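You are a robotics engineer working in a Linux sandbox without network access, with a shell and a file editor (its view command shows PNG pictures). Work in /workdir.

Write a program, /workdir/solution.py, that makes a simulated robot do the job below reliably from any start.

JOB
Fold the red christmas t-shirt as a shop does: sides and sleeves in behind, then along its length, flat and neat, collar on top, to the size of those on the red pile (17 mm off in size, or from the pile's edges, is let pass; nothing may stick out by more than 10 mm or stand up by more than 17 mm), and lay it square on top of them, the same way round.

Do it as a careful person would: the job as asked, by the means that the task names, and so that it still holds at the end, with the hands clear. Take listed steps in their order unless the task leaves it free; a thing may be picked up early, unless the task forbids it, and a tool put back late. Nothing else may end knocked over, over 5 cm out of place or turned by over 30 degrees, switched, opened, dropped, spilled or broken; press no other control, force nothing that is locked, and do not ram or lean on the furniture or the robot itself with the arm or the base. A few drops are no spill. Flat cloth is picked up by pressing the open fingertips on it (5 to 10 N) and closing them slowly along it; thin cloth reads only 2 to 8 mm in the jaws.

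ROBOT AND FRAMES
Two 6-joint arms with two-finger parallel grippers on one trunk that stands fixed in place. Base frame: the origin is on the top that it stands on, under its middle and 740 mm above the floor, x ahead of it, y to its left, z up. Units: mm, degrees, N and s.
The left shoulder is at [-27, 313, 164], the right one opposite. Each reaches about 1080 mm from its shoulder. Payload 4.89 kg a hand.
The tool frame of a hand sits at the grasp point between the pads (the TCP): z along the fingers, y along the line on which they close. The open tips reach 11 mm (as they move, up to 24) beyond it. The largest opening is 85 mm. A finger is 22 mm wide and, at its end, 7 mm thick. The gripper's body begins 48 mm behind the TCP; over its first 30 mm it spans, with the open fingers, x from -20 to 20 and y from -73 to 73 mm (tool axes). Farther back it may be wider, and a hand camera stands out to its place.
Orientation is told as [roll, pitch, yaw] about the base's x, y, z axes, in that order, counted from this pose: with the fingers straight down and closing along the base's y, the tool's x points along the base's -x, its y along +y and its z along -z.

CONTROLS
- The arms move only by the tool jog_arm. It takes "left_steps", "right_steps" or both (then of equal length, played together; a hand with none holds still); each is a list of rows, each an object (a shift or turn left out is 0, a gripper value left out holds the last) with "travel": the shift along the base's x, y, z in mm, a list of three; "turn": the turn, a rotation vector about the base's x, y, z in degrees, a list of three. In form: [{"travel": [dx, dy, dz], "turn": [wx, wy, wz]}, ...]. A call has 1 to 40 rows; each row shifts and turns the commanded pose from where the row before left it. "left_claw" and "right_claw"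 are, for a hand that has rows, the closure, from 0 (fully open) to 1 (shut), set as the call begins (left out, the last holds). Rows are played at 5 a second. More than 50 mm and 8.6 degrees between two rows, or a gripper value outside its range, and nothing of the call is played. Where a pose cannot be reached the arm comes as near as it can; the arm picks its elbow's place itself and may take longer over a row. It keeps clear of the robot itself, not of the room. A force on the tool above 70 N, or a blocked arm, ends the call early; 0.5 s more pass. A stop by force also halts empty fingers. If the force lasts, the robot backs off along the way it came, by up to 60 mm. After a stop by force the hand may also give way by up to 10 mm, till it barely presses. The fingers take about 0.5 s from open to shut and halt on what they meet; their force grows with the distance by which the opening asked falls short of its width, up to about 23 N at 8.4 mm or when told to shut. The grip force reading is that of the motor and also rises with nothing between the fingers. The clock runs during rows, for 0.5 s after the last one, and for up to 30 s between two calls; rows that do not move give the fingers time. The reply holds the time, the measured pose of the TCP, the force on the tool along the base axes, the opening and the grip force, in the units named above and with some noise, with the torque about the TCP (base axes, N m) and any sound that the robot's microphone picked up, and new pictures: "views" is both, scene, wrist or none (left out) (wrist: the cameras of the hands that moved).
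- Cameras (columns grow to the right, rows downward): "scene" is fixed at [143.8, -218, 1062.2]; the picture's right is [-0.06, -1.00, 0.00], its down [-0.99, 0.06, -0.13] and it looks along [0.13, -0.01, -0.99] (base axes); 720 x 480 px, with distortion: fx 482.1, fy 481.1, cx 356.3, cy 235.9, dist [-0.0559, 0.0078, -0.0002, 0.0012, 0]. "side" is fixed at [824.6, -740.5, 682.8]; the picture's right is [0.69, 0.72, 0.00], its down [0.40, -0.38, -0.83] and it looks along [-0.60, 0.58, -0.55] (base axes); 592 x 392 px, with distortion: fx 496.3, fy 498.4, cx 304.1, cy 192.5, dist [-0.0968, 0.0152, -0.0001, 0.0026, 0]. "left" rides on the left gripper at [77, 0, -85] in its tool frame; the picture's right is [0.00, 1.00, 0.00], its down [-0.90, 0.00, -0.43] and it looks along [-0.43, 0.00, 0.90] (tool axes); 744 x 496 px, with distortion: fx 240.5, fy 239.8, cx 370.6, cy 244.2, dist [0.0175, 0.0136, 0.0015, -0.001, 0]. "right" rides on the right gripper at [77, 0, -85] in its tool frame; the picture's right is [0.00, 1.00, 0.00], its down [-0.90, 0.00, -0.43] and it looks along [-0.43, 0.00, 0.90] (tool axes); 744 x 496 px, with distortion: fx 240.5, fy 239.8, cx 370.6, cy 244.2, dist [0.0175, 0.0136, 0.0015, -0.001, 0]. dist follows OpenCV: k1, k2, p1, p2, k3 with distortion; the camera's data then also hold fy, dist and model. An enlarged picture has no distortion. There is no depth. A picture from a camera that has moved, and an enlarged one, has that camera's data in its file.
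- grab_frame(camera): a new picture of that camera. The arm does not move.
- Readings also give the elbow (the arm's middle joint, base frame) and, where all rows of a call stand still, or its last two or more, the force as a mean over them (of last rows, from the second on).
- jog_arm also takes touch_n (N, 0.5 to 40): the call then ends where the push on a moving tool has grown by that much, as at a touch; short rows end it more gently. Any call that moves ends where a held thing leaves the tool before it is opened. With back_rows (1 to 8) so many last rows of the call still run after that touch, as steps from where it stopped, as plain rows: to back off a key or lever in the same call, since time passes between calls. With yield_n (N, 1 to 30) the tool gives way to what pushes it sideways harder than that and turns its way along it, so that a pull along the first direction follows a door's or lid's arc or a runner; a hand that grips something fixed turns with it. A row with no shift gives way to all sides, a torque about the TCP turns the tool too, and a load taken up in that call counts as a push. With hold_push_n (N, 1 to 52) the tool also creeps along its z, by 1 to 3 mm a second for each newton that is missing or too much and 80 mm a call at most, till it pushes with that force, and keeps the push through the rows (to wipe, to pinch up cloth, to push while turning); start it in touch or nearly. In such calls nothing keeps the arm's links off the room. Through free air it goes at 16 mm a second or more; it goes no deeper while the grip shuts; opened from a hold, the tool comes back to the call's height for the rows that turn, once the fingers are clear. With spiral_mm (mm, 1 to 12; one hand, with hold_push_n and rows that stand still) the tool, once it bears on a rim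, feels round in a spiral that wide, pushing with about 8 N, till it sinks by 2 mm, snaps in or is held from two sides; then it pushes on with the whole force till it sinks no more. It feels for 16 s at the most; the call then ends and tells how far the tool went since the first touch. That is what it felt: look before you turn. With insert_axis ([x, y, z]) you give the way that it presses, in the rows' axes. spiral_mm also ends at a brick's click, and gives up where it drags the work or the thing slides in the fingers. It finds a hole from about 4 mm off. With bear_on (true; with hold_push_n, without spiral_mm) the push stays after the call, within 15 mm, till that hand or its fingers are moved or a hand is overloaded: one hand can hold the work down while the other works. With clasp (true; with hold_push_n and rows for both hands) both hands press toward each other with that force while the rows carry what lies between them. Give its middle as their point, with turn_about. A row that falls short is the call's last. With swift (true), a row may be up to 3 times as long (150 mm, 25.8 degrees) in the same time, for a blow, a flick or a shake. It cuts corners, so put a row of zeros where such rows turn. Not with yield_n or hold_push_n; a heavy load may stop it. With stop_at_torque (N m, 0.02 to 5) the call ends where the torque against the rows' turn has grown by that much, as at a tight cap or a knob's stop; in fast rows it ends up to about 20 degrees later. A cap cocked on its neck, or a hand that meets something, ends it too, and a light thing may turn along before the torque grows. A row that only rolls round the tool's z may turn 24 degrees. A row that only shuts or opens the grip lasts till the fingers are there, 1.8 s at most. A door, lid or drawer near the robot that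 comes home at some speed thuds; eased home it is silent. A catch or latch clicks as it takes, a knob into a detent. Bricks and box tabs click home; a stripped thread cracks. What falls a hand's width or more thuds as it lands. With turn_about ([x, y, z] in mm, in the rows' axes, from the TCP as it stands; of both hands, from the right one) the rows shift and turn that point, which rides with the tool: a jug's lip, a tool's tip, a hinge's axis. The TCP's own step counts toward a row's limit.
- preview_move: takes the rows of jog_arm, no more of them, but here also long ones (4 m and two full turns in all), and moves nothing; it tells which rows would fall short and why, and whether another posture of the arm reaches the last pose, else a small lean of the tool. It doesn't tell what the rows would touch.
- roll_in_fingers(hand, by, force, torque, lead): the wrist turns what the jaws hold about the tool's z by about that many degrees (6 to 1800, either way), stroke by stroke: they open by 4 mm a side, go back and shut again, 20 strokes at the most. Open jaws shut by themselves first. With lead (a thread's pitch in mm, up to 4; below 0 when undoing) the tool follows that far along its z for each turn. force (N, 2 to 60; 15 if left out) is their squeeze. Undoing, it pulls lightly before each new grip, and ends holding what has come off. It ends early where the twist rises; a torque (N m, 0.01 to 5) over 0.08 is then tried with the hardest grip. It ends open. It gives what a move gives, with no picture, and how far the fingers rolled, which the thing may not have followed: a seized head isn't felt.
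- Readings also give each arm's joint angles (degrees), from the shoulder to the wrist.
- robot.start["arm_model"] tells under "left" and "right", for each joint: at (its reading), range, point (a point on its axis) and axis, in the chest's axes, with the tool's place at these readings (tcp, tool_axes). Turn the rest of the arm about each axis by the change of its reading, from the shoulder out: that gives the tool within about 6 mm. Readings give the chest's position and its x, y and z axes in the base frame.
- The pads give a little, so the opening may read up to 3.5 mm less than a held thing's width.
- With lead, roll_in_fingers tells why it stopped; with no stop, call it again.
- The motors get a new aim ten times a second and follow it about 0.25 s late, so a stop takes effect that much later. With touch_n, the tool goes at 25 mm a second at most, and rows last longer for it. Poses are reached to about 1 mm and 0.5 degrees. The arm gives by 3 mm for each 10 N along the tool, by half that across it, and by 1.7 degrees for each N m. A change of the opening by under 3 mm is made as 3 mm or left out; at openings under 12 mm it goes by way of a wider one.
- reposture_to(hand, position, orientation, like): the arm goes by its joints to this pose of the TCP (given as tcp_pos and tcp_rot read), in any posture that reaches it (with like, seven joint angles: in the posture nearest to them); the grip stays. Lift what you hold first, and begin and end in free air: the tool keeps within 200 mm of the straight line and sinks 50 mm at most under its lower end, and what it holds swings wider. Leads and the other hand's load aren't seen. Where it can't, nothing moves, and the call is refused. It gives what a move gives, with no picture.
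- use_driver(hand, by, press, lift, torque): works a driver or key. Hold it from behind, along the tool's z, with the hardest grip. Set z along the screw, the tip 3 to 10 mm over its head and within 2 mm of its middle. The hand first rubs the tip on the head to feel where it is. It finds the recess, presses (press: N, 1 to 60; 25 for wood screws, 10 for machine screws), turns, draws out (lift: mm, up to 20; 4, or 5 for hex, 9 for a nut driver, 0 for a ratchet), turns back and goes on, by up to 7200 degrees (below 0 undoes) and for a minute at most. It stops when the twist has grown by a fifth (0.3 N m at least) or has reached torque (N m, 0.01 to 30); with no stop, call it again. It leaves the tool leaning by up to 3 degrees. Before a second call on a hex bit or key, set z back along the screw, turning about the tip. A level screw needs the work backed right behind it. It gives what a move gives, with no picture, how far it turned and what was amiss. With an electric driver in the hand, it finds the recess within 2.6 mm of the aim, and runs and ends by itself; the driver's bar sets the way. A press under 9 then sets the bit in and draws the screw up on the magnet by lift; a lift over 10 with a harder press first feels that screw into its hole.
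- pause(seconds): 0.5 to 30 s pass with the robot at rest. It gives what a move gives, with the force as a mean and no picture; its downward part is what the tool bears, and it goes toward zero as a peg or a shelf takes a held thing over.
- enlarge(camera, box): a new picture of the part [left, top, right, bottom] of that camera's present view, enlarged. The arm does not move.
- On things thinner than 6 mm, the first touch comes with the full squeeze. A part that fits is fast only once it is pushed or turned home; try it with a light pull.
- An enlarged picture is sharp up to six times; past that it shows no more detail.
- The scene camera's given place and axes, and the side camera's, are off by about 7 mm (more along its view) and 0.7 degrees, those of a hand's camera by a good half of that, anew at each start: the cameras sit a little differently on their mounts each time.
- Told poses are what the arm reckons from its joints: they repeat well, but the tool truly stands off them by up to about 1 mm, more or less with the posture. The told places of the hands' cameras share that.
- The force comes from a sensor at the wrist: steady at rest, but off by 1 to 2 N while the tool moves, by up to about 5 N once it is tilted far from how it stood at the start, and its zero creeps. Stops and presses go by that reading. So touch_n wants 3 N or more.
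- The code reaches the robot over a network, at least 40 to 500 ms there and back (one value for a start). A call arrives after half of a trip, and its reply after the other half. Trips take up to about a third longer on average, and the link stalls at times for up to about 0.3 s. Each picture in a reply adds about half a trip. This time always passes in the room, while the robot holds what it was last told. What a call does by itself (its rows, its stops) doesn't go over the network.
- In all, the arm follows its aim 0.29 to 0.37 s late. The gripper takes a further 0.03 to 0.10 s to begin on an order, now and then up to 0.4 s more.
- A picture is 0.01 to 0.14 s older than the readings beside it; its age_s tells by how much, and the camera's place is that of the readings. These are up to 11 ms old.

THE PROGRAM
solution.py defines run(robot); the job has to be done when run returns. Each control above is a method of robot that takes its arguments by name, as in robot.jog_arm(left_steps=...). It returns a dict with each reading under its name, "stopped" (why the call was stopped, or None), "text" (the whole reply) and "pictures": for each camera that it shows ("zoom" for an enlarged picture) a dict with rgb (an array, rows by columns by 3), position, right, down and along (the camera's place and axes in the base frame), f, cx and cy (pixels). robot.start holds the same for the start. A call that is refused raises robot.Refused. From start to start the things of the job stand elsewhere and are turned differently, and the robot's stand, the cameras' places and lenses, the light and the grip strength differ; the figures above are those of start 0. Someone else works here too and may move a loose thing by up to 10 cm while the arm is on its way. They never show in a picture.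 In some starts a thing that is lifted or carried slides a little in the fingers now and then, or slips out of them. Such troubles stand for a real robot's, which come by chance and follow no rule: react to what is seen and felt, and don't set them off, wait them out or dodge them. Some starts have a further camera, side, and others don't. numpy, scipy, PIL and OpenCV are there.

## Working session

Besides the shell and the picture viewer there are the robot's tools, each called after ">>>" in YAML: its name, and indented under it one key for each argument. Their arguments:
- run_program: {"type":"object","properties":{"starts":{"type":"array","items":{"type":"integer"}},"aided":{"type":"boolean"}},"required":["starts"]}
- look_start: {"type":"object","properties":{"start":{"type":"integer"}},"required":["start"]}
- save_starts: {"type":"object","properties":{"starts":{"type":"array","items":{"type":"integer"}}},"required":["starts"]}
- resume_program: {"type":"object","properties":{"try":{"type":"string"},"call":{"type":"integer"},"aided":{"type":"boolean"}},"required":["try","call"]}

Start 0 reads:
time_s: 0.0
left_tcp_pos: [467.2, -84.2, 352.6]
left_tcp_rot: [0.0, 0.0, 0.0]
left_wrist_force: [0.0, 0.0, 0.0]
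left_wrist_torque: [0.0, 0.0, 0.0]
left_finger_gap: 85.3
left_grip_force: 0.1
left_joint angles: [39.1, 19.7, 0.0, 65.8, 85.5, 90.0, 39.1]
left_elbow: [167.1, 324.1, 564.1]
right_tcp_pos: [505.7, -622.3, 317.8]
right_tcp_rot: [0.0, -0.1, 0.0]
right_wrist_force: [0.0, 0.0, 0.0]
right_wrist_torque: [0.0, 0.0, 0.0]
right_finger_gap: 85.3
right_grip_force: 0.0
right_joint angles: [-40.3, -2.8, 0.0, 97.0, 94.2, 89.9, -40.3]
right_elbow: [49.0, -400.9, 589.0]
chest position: [-0.0, -0.0, 164.1]
chest axes: [[1.0, -0.0002, 0.0], [0.0002, 1.0, 0.0], [0.0, 0.0, 1.0]]
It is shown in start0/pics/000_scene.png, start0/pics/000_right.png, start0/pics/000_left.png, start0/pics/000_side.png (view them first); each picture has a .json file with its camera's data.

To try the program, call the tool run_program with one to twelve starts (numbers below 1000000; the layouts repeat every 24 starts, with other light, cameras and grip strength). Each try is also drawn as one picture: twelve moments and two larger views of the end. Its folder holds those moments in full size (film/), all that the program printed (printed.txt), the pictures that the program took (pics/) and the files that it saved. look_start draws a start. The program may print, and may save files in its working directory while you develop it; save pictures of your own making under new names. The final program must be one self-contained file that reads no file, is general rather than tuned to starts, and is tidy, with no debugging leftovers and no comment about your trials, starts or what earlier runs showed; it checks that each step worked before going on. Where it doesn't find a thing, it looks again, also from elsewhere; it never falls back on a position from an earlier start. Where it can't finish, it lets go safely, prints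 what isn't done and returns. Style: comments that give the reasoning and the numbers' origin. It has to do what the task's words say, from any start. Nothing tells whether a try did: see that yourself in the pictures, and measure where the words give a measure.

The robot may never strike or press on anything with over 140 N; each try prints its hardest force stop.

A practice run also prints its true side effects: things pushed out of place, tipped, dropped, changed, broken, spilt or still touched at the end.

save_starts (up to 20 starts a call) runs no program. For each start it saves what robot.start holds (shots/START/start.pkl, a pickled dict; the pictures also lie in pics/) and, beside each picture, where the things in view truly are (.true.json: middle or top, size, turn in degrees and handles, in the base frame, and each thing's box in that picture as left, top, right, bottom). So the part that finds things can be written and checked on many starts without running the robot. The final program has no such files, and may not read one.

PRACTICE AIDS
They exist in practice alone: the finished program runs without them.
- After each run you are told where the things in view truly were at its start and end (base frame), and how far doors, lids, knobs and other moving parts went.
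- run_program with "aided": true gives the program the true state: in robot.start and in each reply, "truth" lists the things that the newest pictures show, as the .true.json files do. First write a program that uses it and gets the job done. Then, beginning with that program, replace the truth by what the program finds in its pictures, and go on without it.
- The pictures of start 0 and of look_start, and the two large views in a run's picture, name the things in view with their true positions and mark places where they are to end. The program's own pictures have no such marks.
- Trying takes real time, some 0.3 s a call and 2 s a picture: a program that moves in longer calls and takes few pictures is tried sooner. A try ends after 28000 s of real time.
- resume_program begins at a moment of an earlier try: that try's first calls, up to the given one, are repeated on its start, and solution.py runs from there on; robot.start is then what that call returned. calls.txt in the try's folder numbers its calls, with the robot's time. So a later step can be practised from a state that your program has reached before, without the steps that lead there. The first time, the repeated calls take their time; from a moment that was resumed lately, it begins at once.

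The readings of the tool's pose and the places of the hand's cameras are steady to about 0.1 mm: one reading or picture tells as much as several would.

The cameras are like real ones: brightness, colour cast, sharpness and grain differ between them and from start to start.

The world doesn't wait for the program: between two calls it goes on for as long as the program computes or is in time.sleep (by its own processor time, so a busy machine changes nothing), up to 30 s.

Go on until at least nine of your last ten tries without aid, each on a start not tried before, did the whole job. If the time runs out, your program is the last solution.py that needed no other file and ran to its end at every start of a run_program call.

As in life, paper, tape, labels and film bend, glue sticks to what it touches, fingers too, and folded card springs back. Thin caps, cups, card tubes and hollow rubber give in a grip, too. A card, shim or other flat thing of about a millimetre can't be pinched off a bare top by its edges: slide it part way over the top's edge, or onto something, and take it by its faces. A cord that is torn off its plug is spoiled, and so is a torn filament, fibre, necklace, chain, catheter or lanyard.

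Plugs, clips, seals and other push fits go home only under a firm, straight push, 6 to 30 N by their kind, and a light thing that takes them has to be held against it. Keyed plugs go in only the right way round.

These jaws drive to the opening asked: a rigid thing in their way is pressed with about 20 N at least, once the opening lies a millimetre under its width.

```bash
cd /workdir; ls -laR . | head -50; cat start0/pics/*.json; nproc; free -g; python3 -V
```

```text
.:
total 16
drwxr-xr-x  4 agent agent 4096 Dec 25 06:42 .
drwxr-xr-x 22 root  root  4096 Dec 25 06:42 ..
drwxr-xr-x  2 agent agent 4096 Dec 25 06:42 pics
drwxr-xr-x  3 agent agent 4096 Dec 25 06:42 start0

./pics:
total 8
drwxr-xr-x 2 agent agent 4096 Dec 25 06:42 .
drwxr-xr-x 4 agent agent 4096 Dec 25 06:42 ..

./start0:
total 12
drwxr-xr-x 3 agent agent 4096 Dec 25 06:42 .
drwxr-xr-x 4 agent agent 4096 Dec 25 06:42 ..
drwxr-xr-x 2 agent agent 4096 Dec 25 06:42 pics

./start0/pics:
total 1584
drwxr-xr-x 2 agent agent   4096 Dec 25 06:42 .
drwxr-xr-x 3 agent agent   4096 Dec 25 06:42 ..
-rw-r--r-- 1 agent agent    268 Jan  1  1970 000_left.json
-rw-r--r-- 1 agent agent 510127 Jan  1  1970 000_left.png
-rw-r--r-- 1 agent agent    265 Jan  1  1970 000_right.json
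-rw-r--r-- 1 agent agent 332897 Jan  1  1970 000_right.png
-rw-r--r-- 1 agent agent    276 Jan  1  1970 000_scene.json
-rw-r--r-- 1 agent agent 387752 Jan  1  1970 000_scene.png
-rw-r--r-- 1 agent agent    273 Jan  1  1970 000_side.json
-rw-r--r-- 1 agent agent 358250 Jan  1  1970 000_side.png
{"position": [390.4, -85.0, 437.1], "right": [0.0007, 1.0, -0.0], "down": [0.9027, -0.0006, 0.4303], "along": [0.4303, -0.0003, -0.9027], "f": 240.5, "cx": 370.6, "cy": 244.2, "fy": 239.8, "dist": [0.0175, 0.0136, 0.0015, -0.001, 0], "model": "radial", "age_s": 0.029}{"position": [429.0, -622.3, 403.0], "right": [0.0006, 1.0, 0.0002], "down": [0.902, -0.0006, 0.4317], "along": [0.4317, -0.0, -0.902], "f": 240.5, "cx": 370.6, "cy": 244.2, "fy": 239.8, "dist": [0.0175, 0.0136, 0.0015, -0.001, 0], "model": "radial", "age_s": 0.02}{"position": [143.8, -218.0, 1062.2], "right": [-0.0559, -0.9984, 0.0], "down": [-0.9895, 0.0554, -0.1336], "along": [0.1334, -0.0075, -0.991], "f": 482.1, "cx": 356.3, "cy": 235.9, "fy": 481.1, "dist": [-0.0559, 0.0078, -0.0002, 0.0012, 0], "model": "radial", "age_s": 0.041}{"position": [824.6, -740.5, 682.8], "right": [0.6924, 0.7215, 0.0], "down": [0.3974, -0.3814, -0.8346], "along": [-0.6022, 0.5779, -0.5508], "f": 496.3, "cx": 304.1, "cy": 192.5, "fy": 498.4, "dist": [-0.0968, 0.0152, -0.0001, 0.0026, 0], "model": "radial", "age_s": 0.03}2
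               total        used        free      shared  buff/cache   available
Mem:               3           0           3           0           0           3
Swap:              0           0           0
Python 3.13.15
```

View /workdir/start0/pics/000_scene.png

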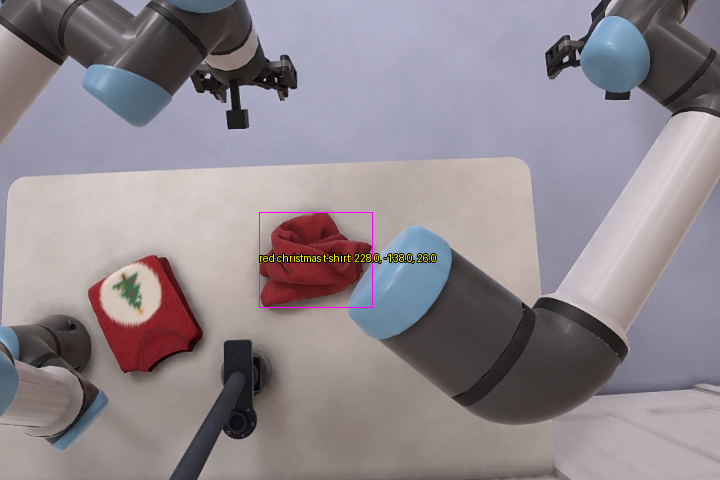

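View /workdir/start0/pics/000_side.png

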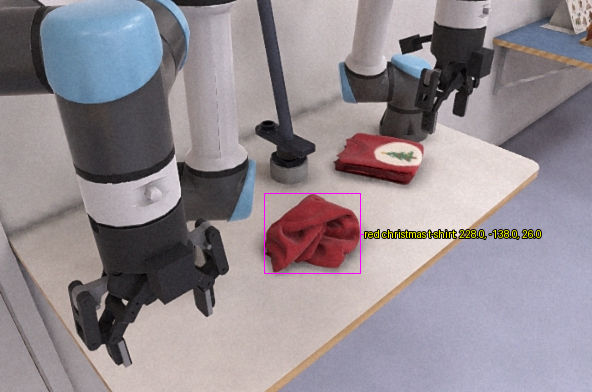

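View /workdir/start0/pics/000_left.png

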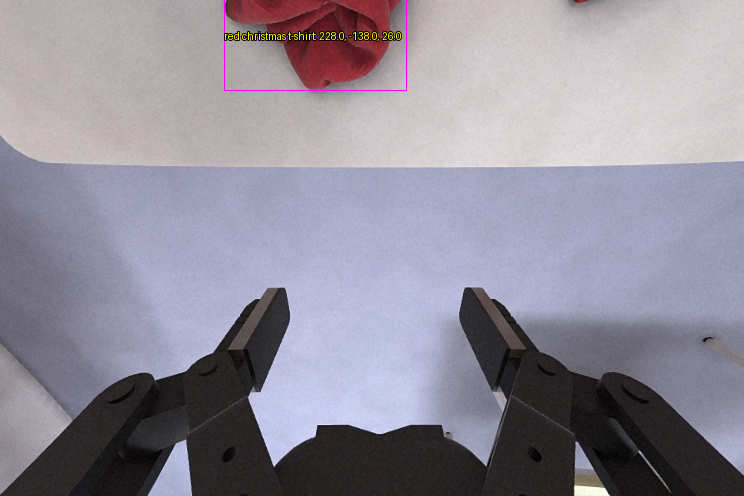

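View /workdir/start0/pics/000_right.png

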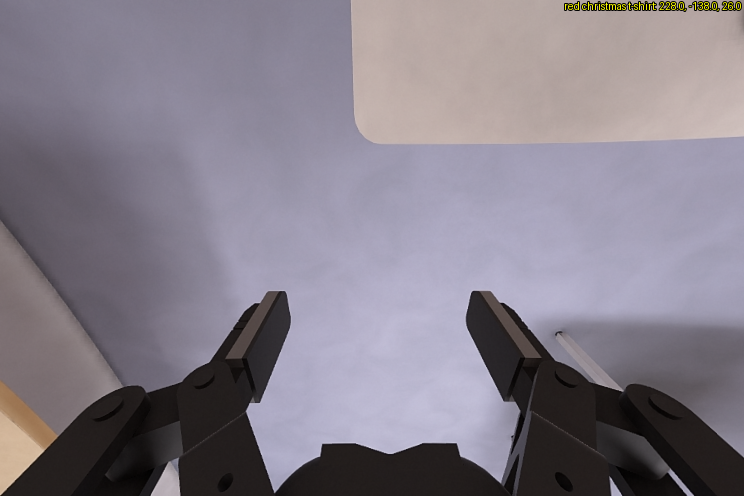

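>>> save_starts:
  starts: [0,1,2,3,4,5,6,7,8,9,10,11,12,13,14,15,16,17,18,19]

```text
shots/0: start.pkl, pics/000_scene.true.json, pics/000_right.true.json, pics/000_left.true.json, pics/000_side.true.json
shots/1: start.pkl, pics/000_scene.true.json, pics/000_right.true.json, pics/000_left.true.json, pics/000_side.true.json
shots/2: start.pkl, pics/000_scene.true.json, pics/000_right.true.json, pics/000_left.true.json, pics/000_side.true.json
shots/3: start.pkl, pics/000_scene.true.json, pics/000_right.true.json, pics/000_left.true.json, pics/000_side.true.json
shots/4: start.pkl, pics/000_scene.true.json, pics/000_right.true.json, pics/000_left.true.json, pics/000_side.true.json
shots/5: start.pkl, pics/000_scene.true.json, pics/000_right.true.json, pics/000_left.true.json, pics/000_side.true.json
shots/6: start.pkl, pics/000_scene.true.json, pics/000_right.true.json, pics/000_left.true.json, pics/000_side.true.json
shots/7: start.pkl, pics/000_scene.true.json, pics/000_right.true.json, pics/000_left.true.json, pics/000_side.true.json
shots/8: start.pkl, pics/000_scene.true.json, pics/000_right.true.json, pics/000_left.true.json, pics/000_side.true.json
shots/9: start.pkl, pics/000_scene.true.json, pics/000_right.true.json, pics/000_left.true.json, pics/000_side.true.json
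shots/10: start.pkl, pics/000_scene.true.json, pics/000_right.true.json, pics/000_left.true.json, pics/000_side.true.json
shots/11: start.pkl, pics/000_scene.true.json, pics/000_right.true.json, pics/000_left.true.json, pics/000_side.true.json
shots/12: start.pkl, pics/000_scene.true.json, pics/000_right.true.json, pics/000_left.true.json, pics/000_side.true.json
shots/13: start.pkl, pics/000_scene.true.json, pics/000_right.true.json, pics/000_left.true.json, pics/000_side.true.json
shots/14: start.pkl, pics/000_scene.true.json, pics/000_right.true.json, pics/000_left.true.json, pics/000_side.true.json
shots/15: start.pkl, pics/000_scene.true.json, pics/000_right.true.json, pics/000_left.true.json, pics/000_side.true.json
shots/16: start.pkl, pics/000_scene.true.json, pics/000_right.true.json, pics/000_left.true.json, pics/000_side.true.json
shots/17: start.pkl, pics/000_scene.true.json, pics/000_right.true.json, pics/000_left.true.json, pics/000_side.true.json
shots/18: start.pkl, pics/000_scene.true.json, pics/000_right.true.json, pics/000_left.true.json, pics/000_side.true.json
shots/19: start.pkl, pics/000_scene.true.json, pics/000_right.true.json, pics/000_left.true.json, pics/000_side.true.json
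```

>>> save_starts:
  starts: [20,21,22,23,24,25,48]

```text
shots/20: start.pkl, pics/000_scene.true.json, pics/000_right.true.json, pics/000_left.true.json, pics/000_side.true.json
shots/21: start.pkl, pics/000_scene.true.json, pics/000_right.true.json, pics/000_left.true.json, pics/000_side.true.json
shots/22: start.pkl, pics/000_scene.true.json, pics/000_right.true.json, pics/000_left.true.json, pics/000_side.true.json
shots/23: start.pkl, pics/000_scene.true.json, pics/000_right.true.json, pics/000_left.true.json, pics/000_side.true.json
shots/24: start.pkl, pics/000_scene.true.json, pics/000_right.true.json, pics/000_left.true.json, pics/000_side.true.json
shots/25: start.pkl, pics/000_scene.true.json, pics/000_right.true.json, pics/000_left.true.json, pics/000_side.true.json
shots/48: start.pkl, pics/000_scene.true.json, pics/000_right.true.json, pics/000_left.true.json, pics/000_side.true.json
```

```bash
cd /workdir; ls shots/0 shots/0/pics; cat shots/0/pics/000_scene.true.json; echo; cat shots/1/pics/000_scene.true.json; echo; python3 -c "
import pickle
d=pickle.load(open('shots/0/start.pkl','rb'))
for k,v in d.items():
    if k=='pictures':
        for c,p in v.items(): print(c,{a:(b if a!='rgb' else b.shape) for a,b in p.items()})
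    else: print(k,v)
"
pip list 2>/dev/null; which gcc g++ cc clang
cat > mont.py <<'E'
import sys,cv2,numpy as np
def mont(files,out,cols=4,w=480,labels=None):
    ims=[]
    for i,f in enumerate(files):
        im=cv2.imread(f) if isinstance(f,str) else f
        h=int(im.shape[0]*w/im.shape[1]); im=cv2.resize(im,(w,h),interpolation=cv2.INTER_AREA)
        cv2.putText(im,labels[i] if labels else (f[-34:] if isinstance(f,str) else str(i)),(3,14),0,0.45,(0,255,255),1)
        ims.append(im)
    H=max(i.shape[0] for i in ims)
    ims=[np.pad(i,((0,H-i.shape[0]),(0,0),(0,0))) for i in ims]
    while len(ims)%cols: ims.append(np.zeros_like(ims[0]))
    cv2.imwrite(out,np.vstack([np.hstack(ims[i:i+cols]) for i in range(0,len(ims),cols)]))
if __name__=='__main__':
    mont(sys.argv[4:],sys.argv[1],int(sys.argv[2]),int(sys.argv[3]))
E
mkdir -p v; python3 mont.py v/a.png 4 480 $(for i in $(seq 0 11); do echo shots/$i/pics/000_scene.png; done); python3 mont.py v/b.png 4 480 $(for i in $(seq 12 25) 48; do echo shots/$i/pics/000_scene.png; done)
```

```text
shots/0:
pics
start.pkl

shots/0/pics:
000_left.json
000_left.png
000_left.true.json
000_right.json
000_right.png
000_right.true.json
000_scene.json
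000_scene.png
000_scene.true.json
000_side.json
000_side.png
000_side.true.json
{"time_s": 0.0, "things": [{"name": "red christmas t-shirt", "centre": [228.0, -138.0, 26.0], "corners": [[337.0, -181.0, 5.0], [296.0, -63.0, 31.0], [135.0, -40.0, 7.0], [187.0, -244.0, 8.0]], "top_z": 73.0, "own_corners": [[211.0, -130.0, 1.0], [241.0, -189.0, 1.0], [260.0, -227.0, 5.0], [167.0, -60.0, 1.0]], "lies_open": 0.24, "neck": [220.0, -252.0, 1.0], "box": [259, 212, 372, 307]}]}
{"time_s": 0.0, "things": [{"name": "red christmas t-shirt", "centre": [124.0, -143.0, 26.0], "corners": [[241.0, -143.0, 5.0], [160.0, -49.0, 31.0], [2.0, -87.0, 7.0], [126.0, -258.0, 8.0]], "top_z": 73.0, "own_corners": [[105.0, -142.0, 1.0], [155.0, -186.0, 1.0], [187.0, -214.0, 5.0], [39.0, -93.0, 1.0]], "lies_open": 0.24, "neck": [160.0, -252.0, 1.0], "box": [351, 228, 440, 352]}]}
stopped None
text time_s: 0.0
left_tcp_pos: [467.2, -84.2, 352.6]
left_tcp_rot: [0.0, 0.0, 0.0]
left_wrist_force: [0.0, 0.0, 0.0]
left_wrist_torque: [0.0, 0.0, 0.0]
left_finger_gap: 85.3
left_grip_force: 0.1
left_joint angles: [39.1, 19.7, 0.0, 65.8, 85.5, 90.0, 39.1]
left_elbow: [167.1, 324.1, 564.1]
right_tcp_pos: [505.7, -622.3, 317.8]
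right_tcp_rot: [0.0, -0.1, 0.0]
right_wrist_force: [0.0, 0.0, 0.0]
right_wrist_torque: [0.0, 0.0, 0.0]
right_finger_gap: 85.3
right_grip_force: 0.0
right_joint angles: [-40.3, -2.8, 0.0, 97.0, 94.2, 89.9, -40.3]
right_elbow: [49.0, -400.9, 589.0]
chest position: [-0.0, -0.0, 164.1]
chest axes: [[1.0, -0.0002, 0.0], [0.0002, 1.0, 0.0], [0.0, 0.0, 1.0]]
time_s 0.0
left_tcp_pos [467.2, -84.2, 352.6]
left_tcp_rot [0.0, 0.0, 0.0]
left_wrist_force [0.0, 0.0, 0.0]
left_wrist_torque [0.0, 0.0, 0.0]
left_finger_gap 85.3
left_grip_force 0.1
left_joint angles [39.1, 19.7, 0.0, 65.8, 85.5, 90.0, 39.1]
left_elbow [167.1, 324.1, 564.1]
right_tcp_pos [505.7, -622.3, 317.8]
right_tcp_rot [0.0, -0.1, 0.0]
right_wrist_force [0.0, 0.0, 0.0]
right_wrist_torque [0.0, 0.0, 0.0]
right_finger_gap 85.3
right_grip_force 0.0
right_joint angles [-40.3, -2.8, 0.0, 97.0, 94.2, 89.9, -40.3]
right_elbow [49.0, -400.9, 589.0]
chest position [-0.0, -0.0, 164.1]
chest axes [[1.0, -0.0002, 0.0], [0.0002, 1.0, 0.0], [0.0, 0.0, 1.0]]
scene {'position': array([ 143.8, -218. , 1062.2]), 'right': array([-0.0559, -0.9984,  0.    ]), 'down': array([-0.9895,  0.0554, -0.1336]), 'along': array([ 0.1334, -0.0075, -0.991 ]), 'f': 482.1, 'cx': 356.3, 'cy': 235.9, 'fy': 481.1, 'dist': array([-0.0559,  0.0078, -0.0002,  0.0012,  0.    ]), 'model': 'radial', 'age_s': 0.041, 'rgb': (480, 720, 3)}
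right {'position': array([ 429. , -622.3,  403. ]), 'right': array([6.e-04, 1.e+00, 2.e-04]), 'down': array([ 9.020e-01, -6.000e-04,  4.317e-01]), 'along': array([ 0.4317, -0.    , -0.902 ]), 'f': 240.5, 'cx': 370.6, 'cy': 244.2, 'fy': 239.8, 'dist': array([ 0.0175,  0.0136,  0.0015, -0.001 ,  0.    ]), 'model': 'radial', 'age_s': 0.02, 'rgb': (496, 744, 3)}
left {'position': array([390.4, -85. , 437.1]), 'right': array([ 7.e-04,  1.e+00, -0.e+00]), 'down': array([ 9.027e-01, -6.000e-04,  4.303e-01]), 'along': array([ 4.303e-01, -3.000e-04, -9.027e-01]), 'f': 240.5, 'cx': 370.6, 'cy': 244.2, 'fy': 239.8, 'dist': array([ 0.0175,  0.0136,  0.0015, -0.001 ,  0.    ]), 'model': 'radial', 'age_s': 0.029, 'rgb': (496, 744, 3)}
side {'position': array([ 824.6, -740.5,  682.8]), 'right': array([0.6924, 0.7215, 0.    ]), 'down': array([ 0.3974, -0.3814, -0.8346]), 'along': array([-0.6022,  0.5779, -0.5508]), 'f': 496.3, 'cx': 304.1, 'cy': 192.5, 'fy': 498.4, 'dist': array([-0.0968,  0.0152, -0.0001,  0.0026,  0.    ]), 'model': 'radial', 'age_s': 0.03, 'rgb': (392, 592, 3)}
arm_model {'left': {'at': [39.15, 19.71, 0.0, 65.79, 85.48, 90.0, 39.11], 'range': [[-170.0, 170.0], [-95.0, 112.0], [0.0, 0.0], [2.0, 164.0], [-66.0, 273.0], [-170.0, 170.0], [-175.0, 175.0]], 'point': [[60.0, 420.0, 0.0], [-27.1, 313.0, 0.0], [-27.1, 313.0, 0.0], [166.7, 324.1, 400.1], [469.8, 77.4, 430.9], [389.6, -21.1, 430.9], [467.1, -84.2, 330.9]], 'axis': [[0.0, 0.0, -1.0], [0.6313, 0.7755, 0.0], [0.0, 0.0, 0.0], [0.6313, 0.7755, 0.0], [-0.6313, -0.7755, 0.0], [0.7755, -0.6313, -0.0003], [0.0002, -0.0002, 1.0]], 'slides': [False, False, False, False, False, False, False], 'tcp': [467.1, -84.2, 188.8], 'tool_axes': [[-1.0, 0.0007, 0.0002], [0.0007, 1.0, 0.0002], [-0.0002, 0.0002, -1.0]]}, 'right': {'at':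 [-40.31, -2.75, 0.0, 96.96, 94.24, 89.93, -40.27], 'range': [[-170.0, 170.0], [-95.0, 112.0], [0.0, 0.0], [2.0, 164.0], [-66.0, 273.0], [-170.0, 170.0], [-175.0, 175.0]], 'point': [[60.0, -420.0, 0.0], [149.3, -314.8, 0.0], [149.3, -314.8, 0.0], [49.0, -401.5, 424.5], [347.1, -654.4, 395.8], [429.2, -557.5, 395.8], [505.6, -622.1, 295.8]], 'axis': [[0.0, 0.0, 1.0], [0.6469, 0.7626, 0.0], [0.0, 0.0, 0.0], [0.6469, 0.7626, 0.0], [-0.6469, -0.7626, 0.0], [-0.7626, 0.6469, -0.0005], [0.0011, 0.0006, -1.0]], 'slides': [False, False, False, False, False, False, False], 'tcp': [505.8, -622.1, 153.8], 'tool_axes': [[-1.0, 0.0006, -0.0011], [0.0006, 1.0, 0.0006], [0.0011, 0.0006, -1.0]]}}which: no gcc in (/usr/local/sbin:/usr/local/bin:/usr/sbin:/usr/bin:/sbin:/bin)
which: no g++ in (/usr/local/sbin:/usr/local/bin:/usr/sbin:/usr/bin:/sbin:/bin)
which: no cc in (/usr/local/sbin:/usr/local/bin:/usr/sbin:/usr/bin:/sbin:/bin)
which: no clang in (/usr/local/sbin:/usr/local/bin:/usr/sbin:/usr/bin:/sbin:/bin)
```

View /workdir/v/a.png

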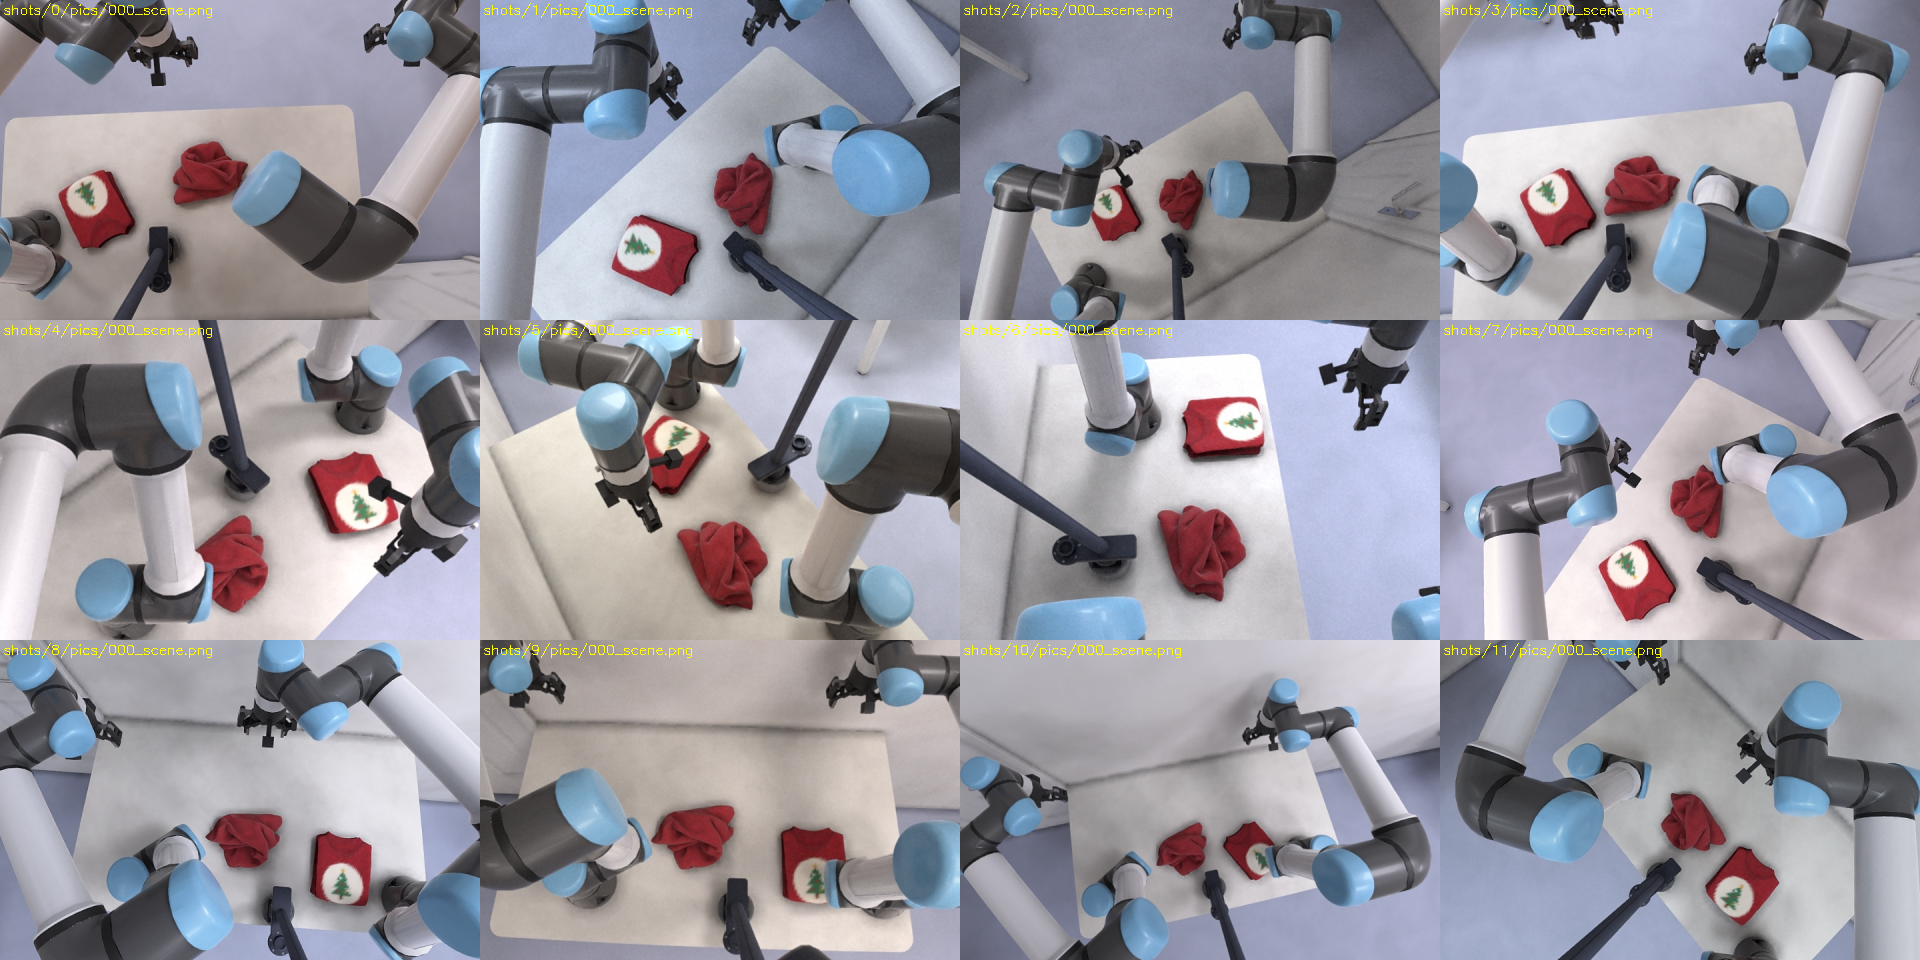

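View /workdir/v/b.png

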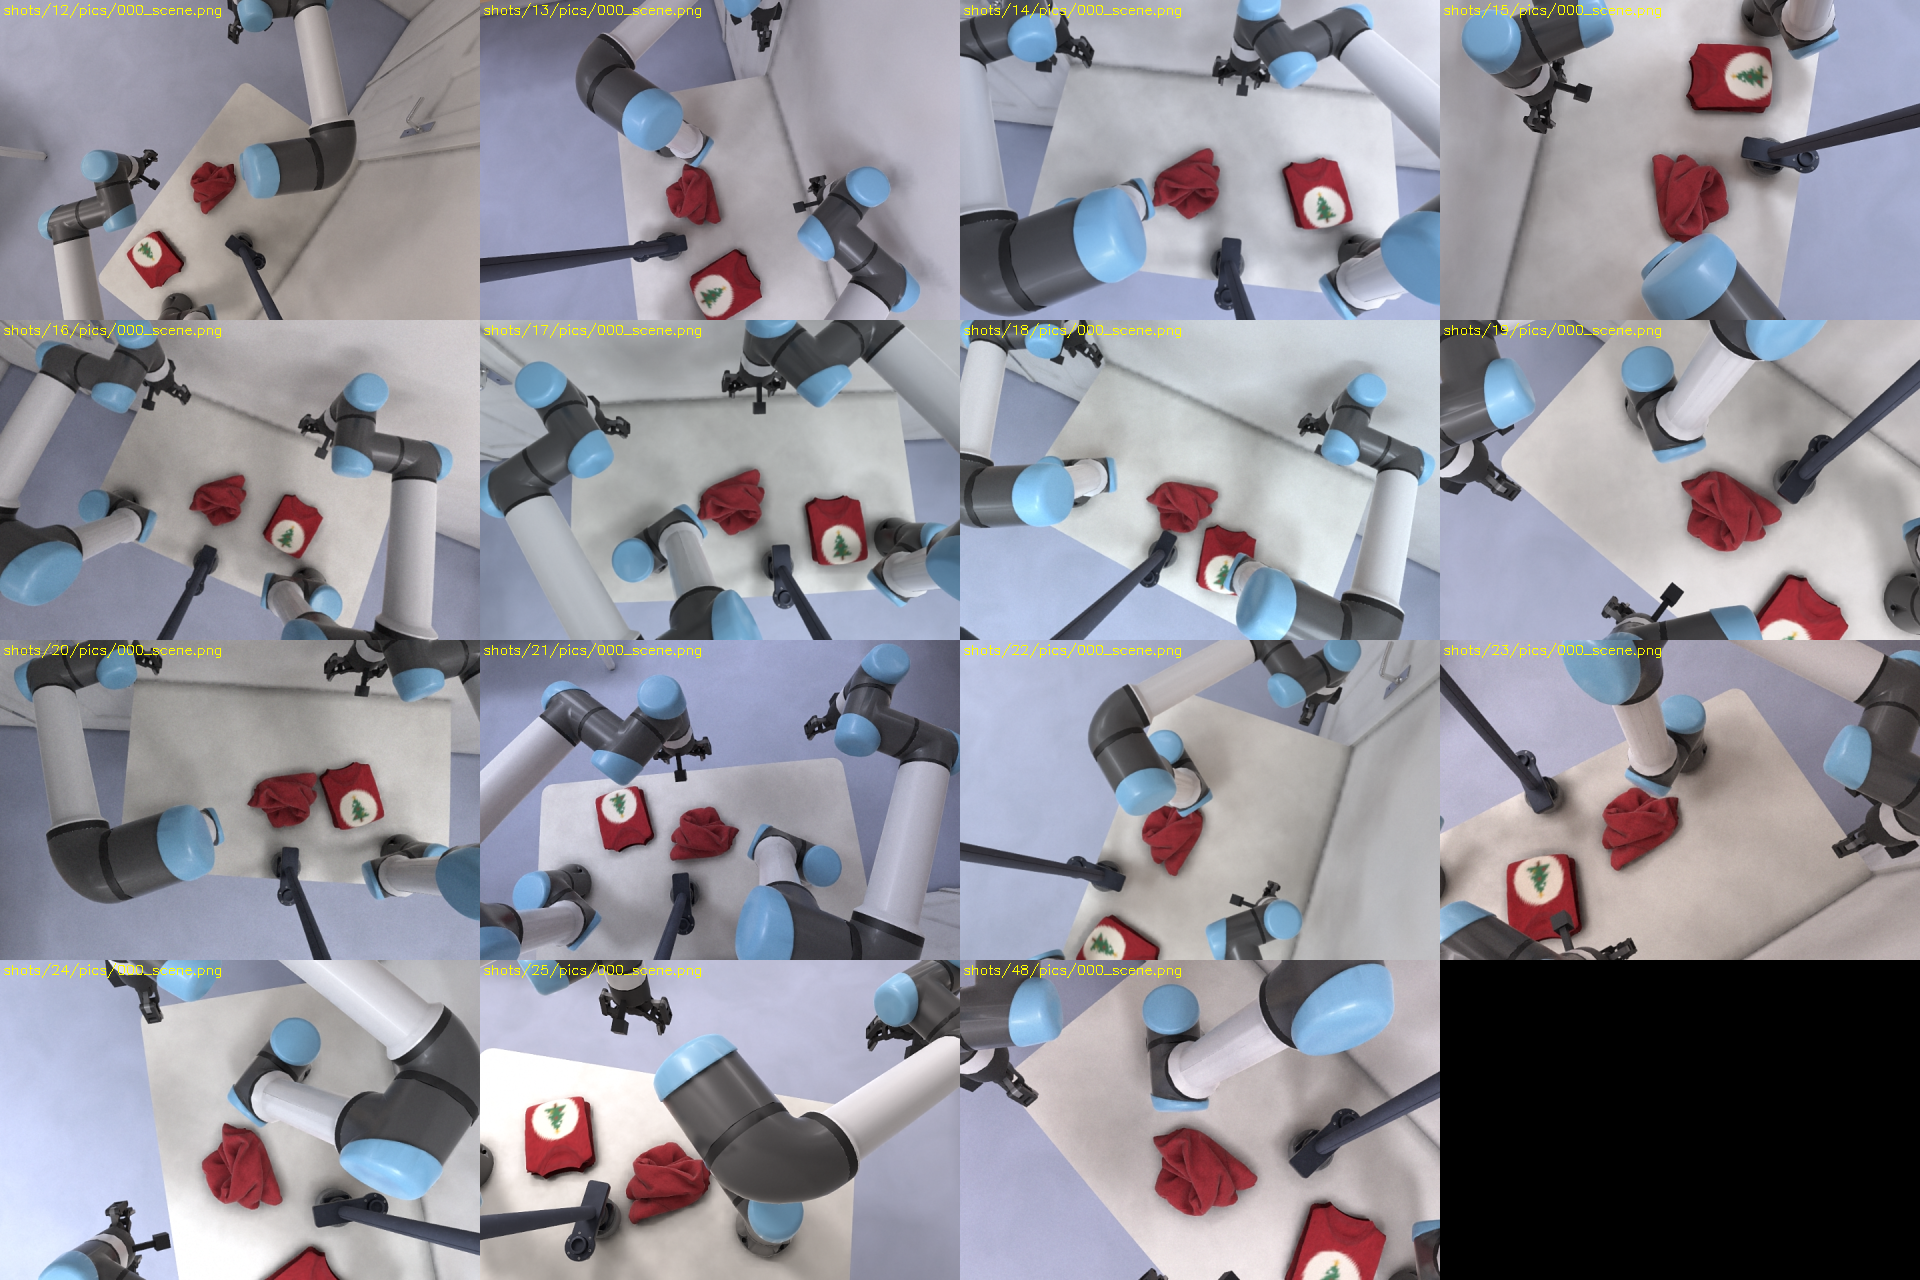

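```bash
cd /workdir; cat > util.py <<'E'
import pickle,json,cv2,numpy as np
def load(i): return pickle.load(open(f'shots/{i}/start.pkl','rb'))
def loadpic(base):
    p=json.load(open(base+'.json')); p={k:(np.array(v) if isinstance(v,list) else v) for k,v in p.items()}
    p['rgb']=cv2.imread(base+'.png')[:,:,::-1].copy(); return p
def proj(p,X):
    X=np.asarray(X,float)-p['position']
    z=X@p['along']; z=np.where(z<1,1,z); x=X@p['right']/z; y=X@p['down']/z
    k1,k2,p1,p2,k3=p.get('dist',np.zeros(5)); r2=np.minimum(x*x+y*y,6); d=1+k1*r2+k2*r2*r2+k3*r2**3
    xd=x*d+2*p1*x*y+p2*(r2+2*x*x); yd=y*d+p1*(r2+2*y*y)+2*p2*x*y
    return np.stack([p['f']*xd+p['cx'],p.get('fy',p['f'])*yd+p['cy']],-1)
def ortho(p,x0=-450,x1=750,y0=-750,y1=750,s=2.5,z=0):
    xs=np.arange(x1,x0,-s); ys=np.arange(y1,y0,-s)
    X,Y=np.meshgrid(xs,ys,indexing='ij'); uv=proj(p,np.stack([X,Y,np.full_like(X,z)],-1)).astype(np.float32)
    return cv2.remap(p['rgb'][:,:,::-1],uv[...,0],uv[...,1],cv2.INTER_LINEAR)
E
python3 -c "
from util import *
from mont import mont
ims=[];L=[]
for i in list(range(26))+[48]:
    d=load(i); t=json.load(open(f'shots/{i}/pics/000_scene.true.json'))['things']
    c=np.array(t[0]['centre']);n=np.array(t[0]['neck'])
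    p=d['pictures']['scene']
    print(i,list(d['pictures']),len(t),c,round(np.degrees(np.arctan2(*(n-c)[1::-1]))),t[0]['lies_open'],t[0]['top_z'],'cam',p['position'],round(p['f']),p['rgb'].shape,d['left_tcp_pos'],d['right_tcp_pos'],d['arm_model']['left']['point'][0],d['chest position'])
    im=ortho(p)
    for x in range(-400,701,100): cv2.line(im,(0,int((750-x)/2.5)),(600,int((750-x)/2.5)),(0,255,0) if x==0 else (120,120,120),1)
    for y in range(-700,701,100): cv2.line(im,(int((750-y)/2.5),0),(int((750-y)/2.5),480),(0,255,0) if y==0 else (120,120,120),1)
    ims.append(im);L.append(str(i))
mont(ims[:12],'v/a.png',4,480,L[:12]);mont(ims[12:],'v/b.png',4,480,L[12:])
"
```

```text
0 ['scene', 'right', 'left', 'side'] 1 [ 228. -138.   26.] -94 0.24 73.0 cam [ 143.8 -218.  1062.2] 482 (480, 720, 3) [467.2, -84.2, 352.6] [505.7, -622.3, 317.8] [60.0, 420.0, 0.0] [-0.0, -0.0, 164.1]
1 ['scene', 'right', 'left', 'side'] 1 [ 124. -143.   26.] -72 0.24 73.0 cam [ 85.1  44.6 931.1] 430 (480, 720, 3) [380.5, -76.4, 348.6] [393.7, -462.1, 257.5] [60.0, 420.0, 0.0] [-0.0, 0.0, 163.9]
2 ['scene', 'right', 'left', 'side'] 3 [ 160. -120.   26.] -65 0.24 73.0 cam [ 220.1 -235.9 1072.1] 356 (480, 720, 3) [383.1, -63.6, 348.6] [541.2, -596.5, 321.8] [60.0, 420.0, 0.0] [-0.0, 0.1, 164.0]
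3 ['scene', 'right', 'left', 'side'] 1 [191. -65.  26.] -101 0.24 73.0 cam [   3.9 -172.7  990.4] 444 (480, 720, 3) [561.1, -28.8, 327.0] [405.2, -461.6, 319.0] [60.0, 420.0, 0.0] [-0.1, 0.2, 164.1]
4 ['scene', 'right', 'left', 'side'] 3 [ 137. -179.   26.] -106 0.24 73.0 cam [ 363.6 -349.8  988.7] 617 (480, 720, 3) [387.8, -10.9, 353.5] [395.6, -537.2, 326.9] [60.0, 420.0, 0.0] [-0.0, -0.0, 164.1]
5 ['scene', 'right', 'left', 'side'] 3 [250. 126.  26.] 70 0.24 73.0 cam [ 456.   409.  1021.8] 617 (480, 720, 3) [434.9, 632.5, 356.8] [385.4, 45.6, 325.4] [60.0, 420.0, 0.0] [0.0, 0.0, 164.0]
6 ['scene', 'right', 'left', 'side'] 3 [217.  20.  26.] -89 0.24 73.0 cam [ 195.3 -292.   987.9] 617 (480, 720, 3) [533.0, 174.6, 340.6] [576.1, -253.7, 276.4] [60.0, 420.0, 0.0] [-0.1, 0.0, 164.0]
7 ['scene', 'right', 'left', 'side'] 3 [ 176. -181.   26.] -80 0.24 73.0 cam [139.   18.3 951. ] 408 (480, 720, 3) [382.9, -64.4, 299.6] [368.5, -497.5, 288.2] [60.0, 420.0, 0.0] [0.1, 0.0, 164.0]
8 ['scene', 'right', 'left', 'side'] 1 [227. 110.  26.] 79 0.24 73.0 cam [ 78.2 136.  981.9] 434 (480, 720, 3) [407.3, 527.8, 295.0] [465.7, 91.0, 304.8] [60.0, 420.0, 0.0] [0.2, 0.0, 164.0]
9 ['scene', 'right', 'left', 'side'] 1 [218. 116.  26.] 85 0.24 73.0 cam [ -69.5   52.8 1080.8] 549 (480, 720, 3) [490.2, 525.0, 288.2] [513.4, -281.9, 272.1] [60.0, 420.0, 0.0] [0.0, -0.1, 164.0]
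10 ['scene', 'right', 'left', 'side'] 1 [186.  91.  26.] 93 0.24 73.0 cam [ 122.5   40.9 1121.1] 364 (480, 720, 3) [405.1, 478.2, 350.2] [513.3, -281.9, 272.9] [60.0, 420.0, 0.0] [-0.0, 0.0, 164.1]
11 ['scene', 'right', 'left', 'side'] 2 [206.  66.  26.] 67 0.24 73.0 cam [100.4  22.4 940.4] 383 (480, 720, 3) [379.4, 468.9, 306.7] [385.4, 49.3, 337.7] [60.0, 420.0, 0.0] [-0.1, -0.1, 163.9]
12 ['scene', 'right', 'left', 'side'] 1 [ 267. -135.   26.] -113 0.24 73.0 cam [ 193.6 -226.8 1076.6] 337 (480, 720, 3) [469.9, -66.3, 282.5] [474.6, -655.6, 351.4] [60.0, 420.0, 0.0] [0.1, 0.0, 164.1]
13 ['scene', 'right', 'left', 'side'] 3 [123. 162.  26.] 80 0.24 73.0 cam [ 183.5  -29.  1038. ] 402 (480, 720, 3) [439.2, 584.0, 327.2] [474.4, 17.6, 276.9] [60.0, 420.0, 0.0] [-0.0, -0.0, 164.1]
14 ['scene', 'right', 'left', 'side'] 3 [238. 142.  26.] 113 0.24 73.0 cam [ 26.9 100.4 970.9] 454 (480, 720, 3) [452.2, 474.4, 313.2] [473.1, 32.5, 259.1] [60.0, 420.0, 0.0] [-0.0, 0.0, 164.2]
15 ['scene', 'right', 'left', 'side'] 1 [184. 138.  26.] 96 0.24 73.0 cam [ 190.7  200.  1067. ] 617 (480, 720, 3) [441.5, 670.0, 285.2] [474.0, 25.7, 312.0] [60.0, 420.0, 0.0] [0.0, 0.1, 164.1]
16 ['scene', 'right', 'left', 'side'] 3 [257.  42.  26.] 114 0.24 73.0 cam [ 222.   -40.6 1029.8] 364 (480, 720, 3) [481.6, 287.0, 324.8] [530.0, -185.2, 326.6] [60.0, 420.0, 0.0] [0.1, -0.0, 164.1]
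17 ['scene', 'right', 'left', 'side'] 1 [220. 128.  26.] 97 0.24 73.0 cam [ 155.3  185.3 1001.7] 430 (480, 720, 3) [384.8, 462.7, 290.1] [466.0, 89.6, 321.9] [60.0, 420.0, 0.0] [-0.1, 0.0, 164.1]
18 ['scene', 'right', 'left', 'side'] 1 [191.  17.  26.] 91 0.24 73.0 cam [  50.7 -104.2 1086.2] 450 (480, 720, 3) [426.5, 473.8, 303.6] [513.1, -281.7, 271.9] [60.0, 420.0, 0.0] [-0.1, 0.0, 163.9]
19 ['scene', 'right', 'left', 'side'] 3 [165. -84.  26.] -100 0.24 73.0 cam [ 337.6 -117.7  988.4] 575 (480, 720, 3) [466.8, -86.6, 272.3] [427.4, -466.3, 308.1] [60.0, 420.0, 0.0] [0.0, -0.1, 163.9]
20 ['scene', 'right', 'left', 'side'] 3 [243.   8.  26.] 88 0.24 73.0 cam [ 166.   176.9 1060.8] 438 (480, 720, 3) [554.2, 476.9, 276.8] [553.4, -91.3, 304.7] [60.0, 420.0, 0.0] [-0.0, 0.2, 163.9]
21 ['scene', 'right', 'left', 'side'] 3 [193. -69.  26.] -102 0.24 73.0 cam [ 125.7 -138.8  977.3] 391 (480, 720, 3) [383.0, -64.4, 311.7] [419.1, -462.2, 301.4] [60.0, 420.0, 0.0] [0.0, 0.1, 164.0]
22 ['scene', 'right', 'left', 'side'] 1 [158. 199.  26.] 67 0.24 73.0 cam [ 274.9  110.8 1383.2] 617 (480, 720, 3) [410.2, 628.6, 331.8] [468.3, 76.9, 258.1] [60.0, 420.0, 0.0] [0.1, 0.0, 164.0]
23 ['scene', 'right', 'left', 'side'] 3 [208. 193.  26.] 82 0.24 73.0 cam [ 461.9  180.  1004.6] 543 (480, 720, 3) [514.8, 550.0, 320.9] [473.6, 18.7, 330.8] [60.0, 420.0, 0.0] [0.0, 0.0, 163.9]
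24 ['scene', 'right', 'left', 'side'] 1 [ 228. -138.   26.] -94 0.24 73.0 cam [ 233.4 -192.  1024. ] 539 (480, 720, 3) [470.9, -62.0, 281.2] [345.6, -525.7, 334.7] [60.0, 420.0, 0.0] [0.2, 0.1, 163.9]
25 ['scene', 'right', 'left', 'side'] 3 [ 124. -143.   26.] -72 0.24 73.0 cam [ -96.1 -318.5 1001. ] 566 (480, 720, 3) [384.0, -60.2, 330.1] [456.0, -626.9, 296.3] [60.0, 420.0, 0.0] [-0.0, -0.1, 164.2]
48 ['scene', 'right', 'left', 'side'] 1 [ 228. -137.   26.] -93 0.24 73.0 cam [ 261.3 -116.6  976.2] 600 (480, 720, 3) [388.6, -5.1, 363.6] [370.9, -479.4, 285.6] [60.0, 420.0, 0.0] [0.0, -0.0, 163.9]
```

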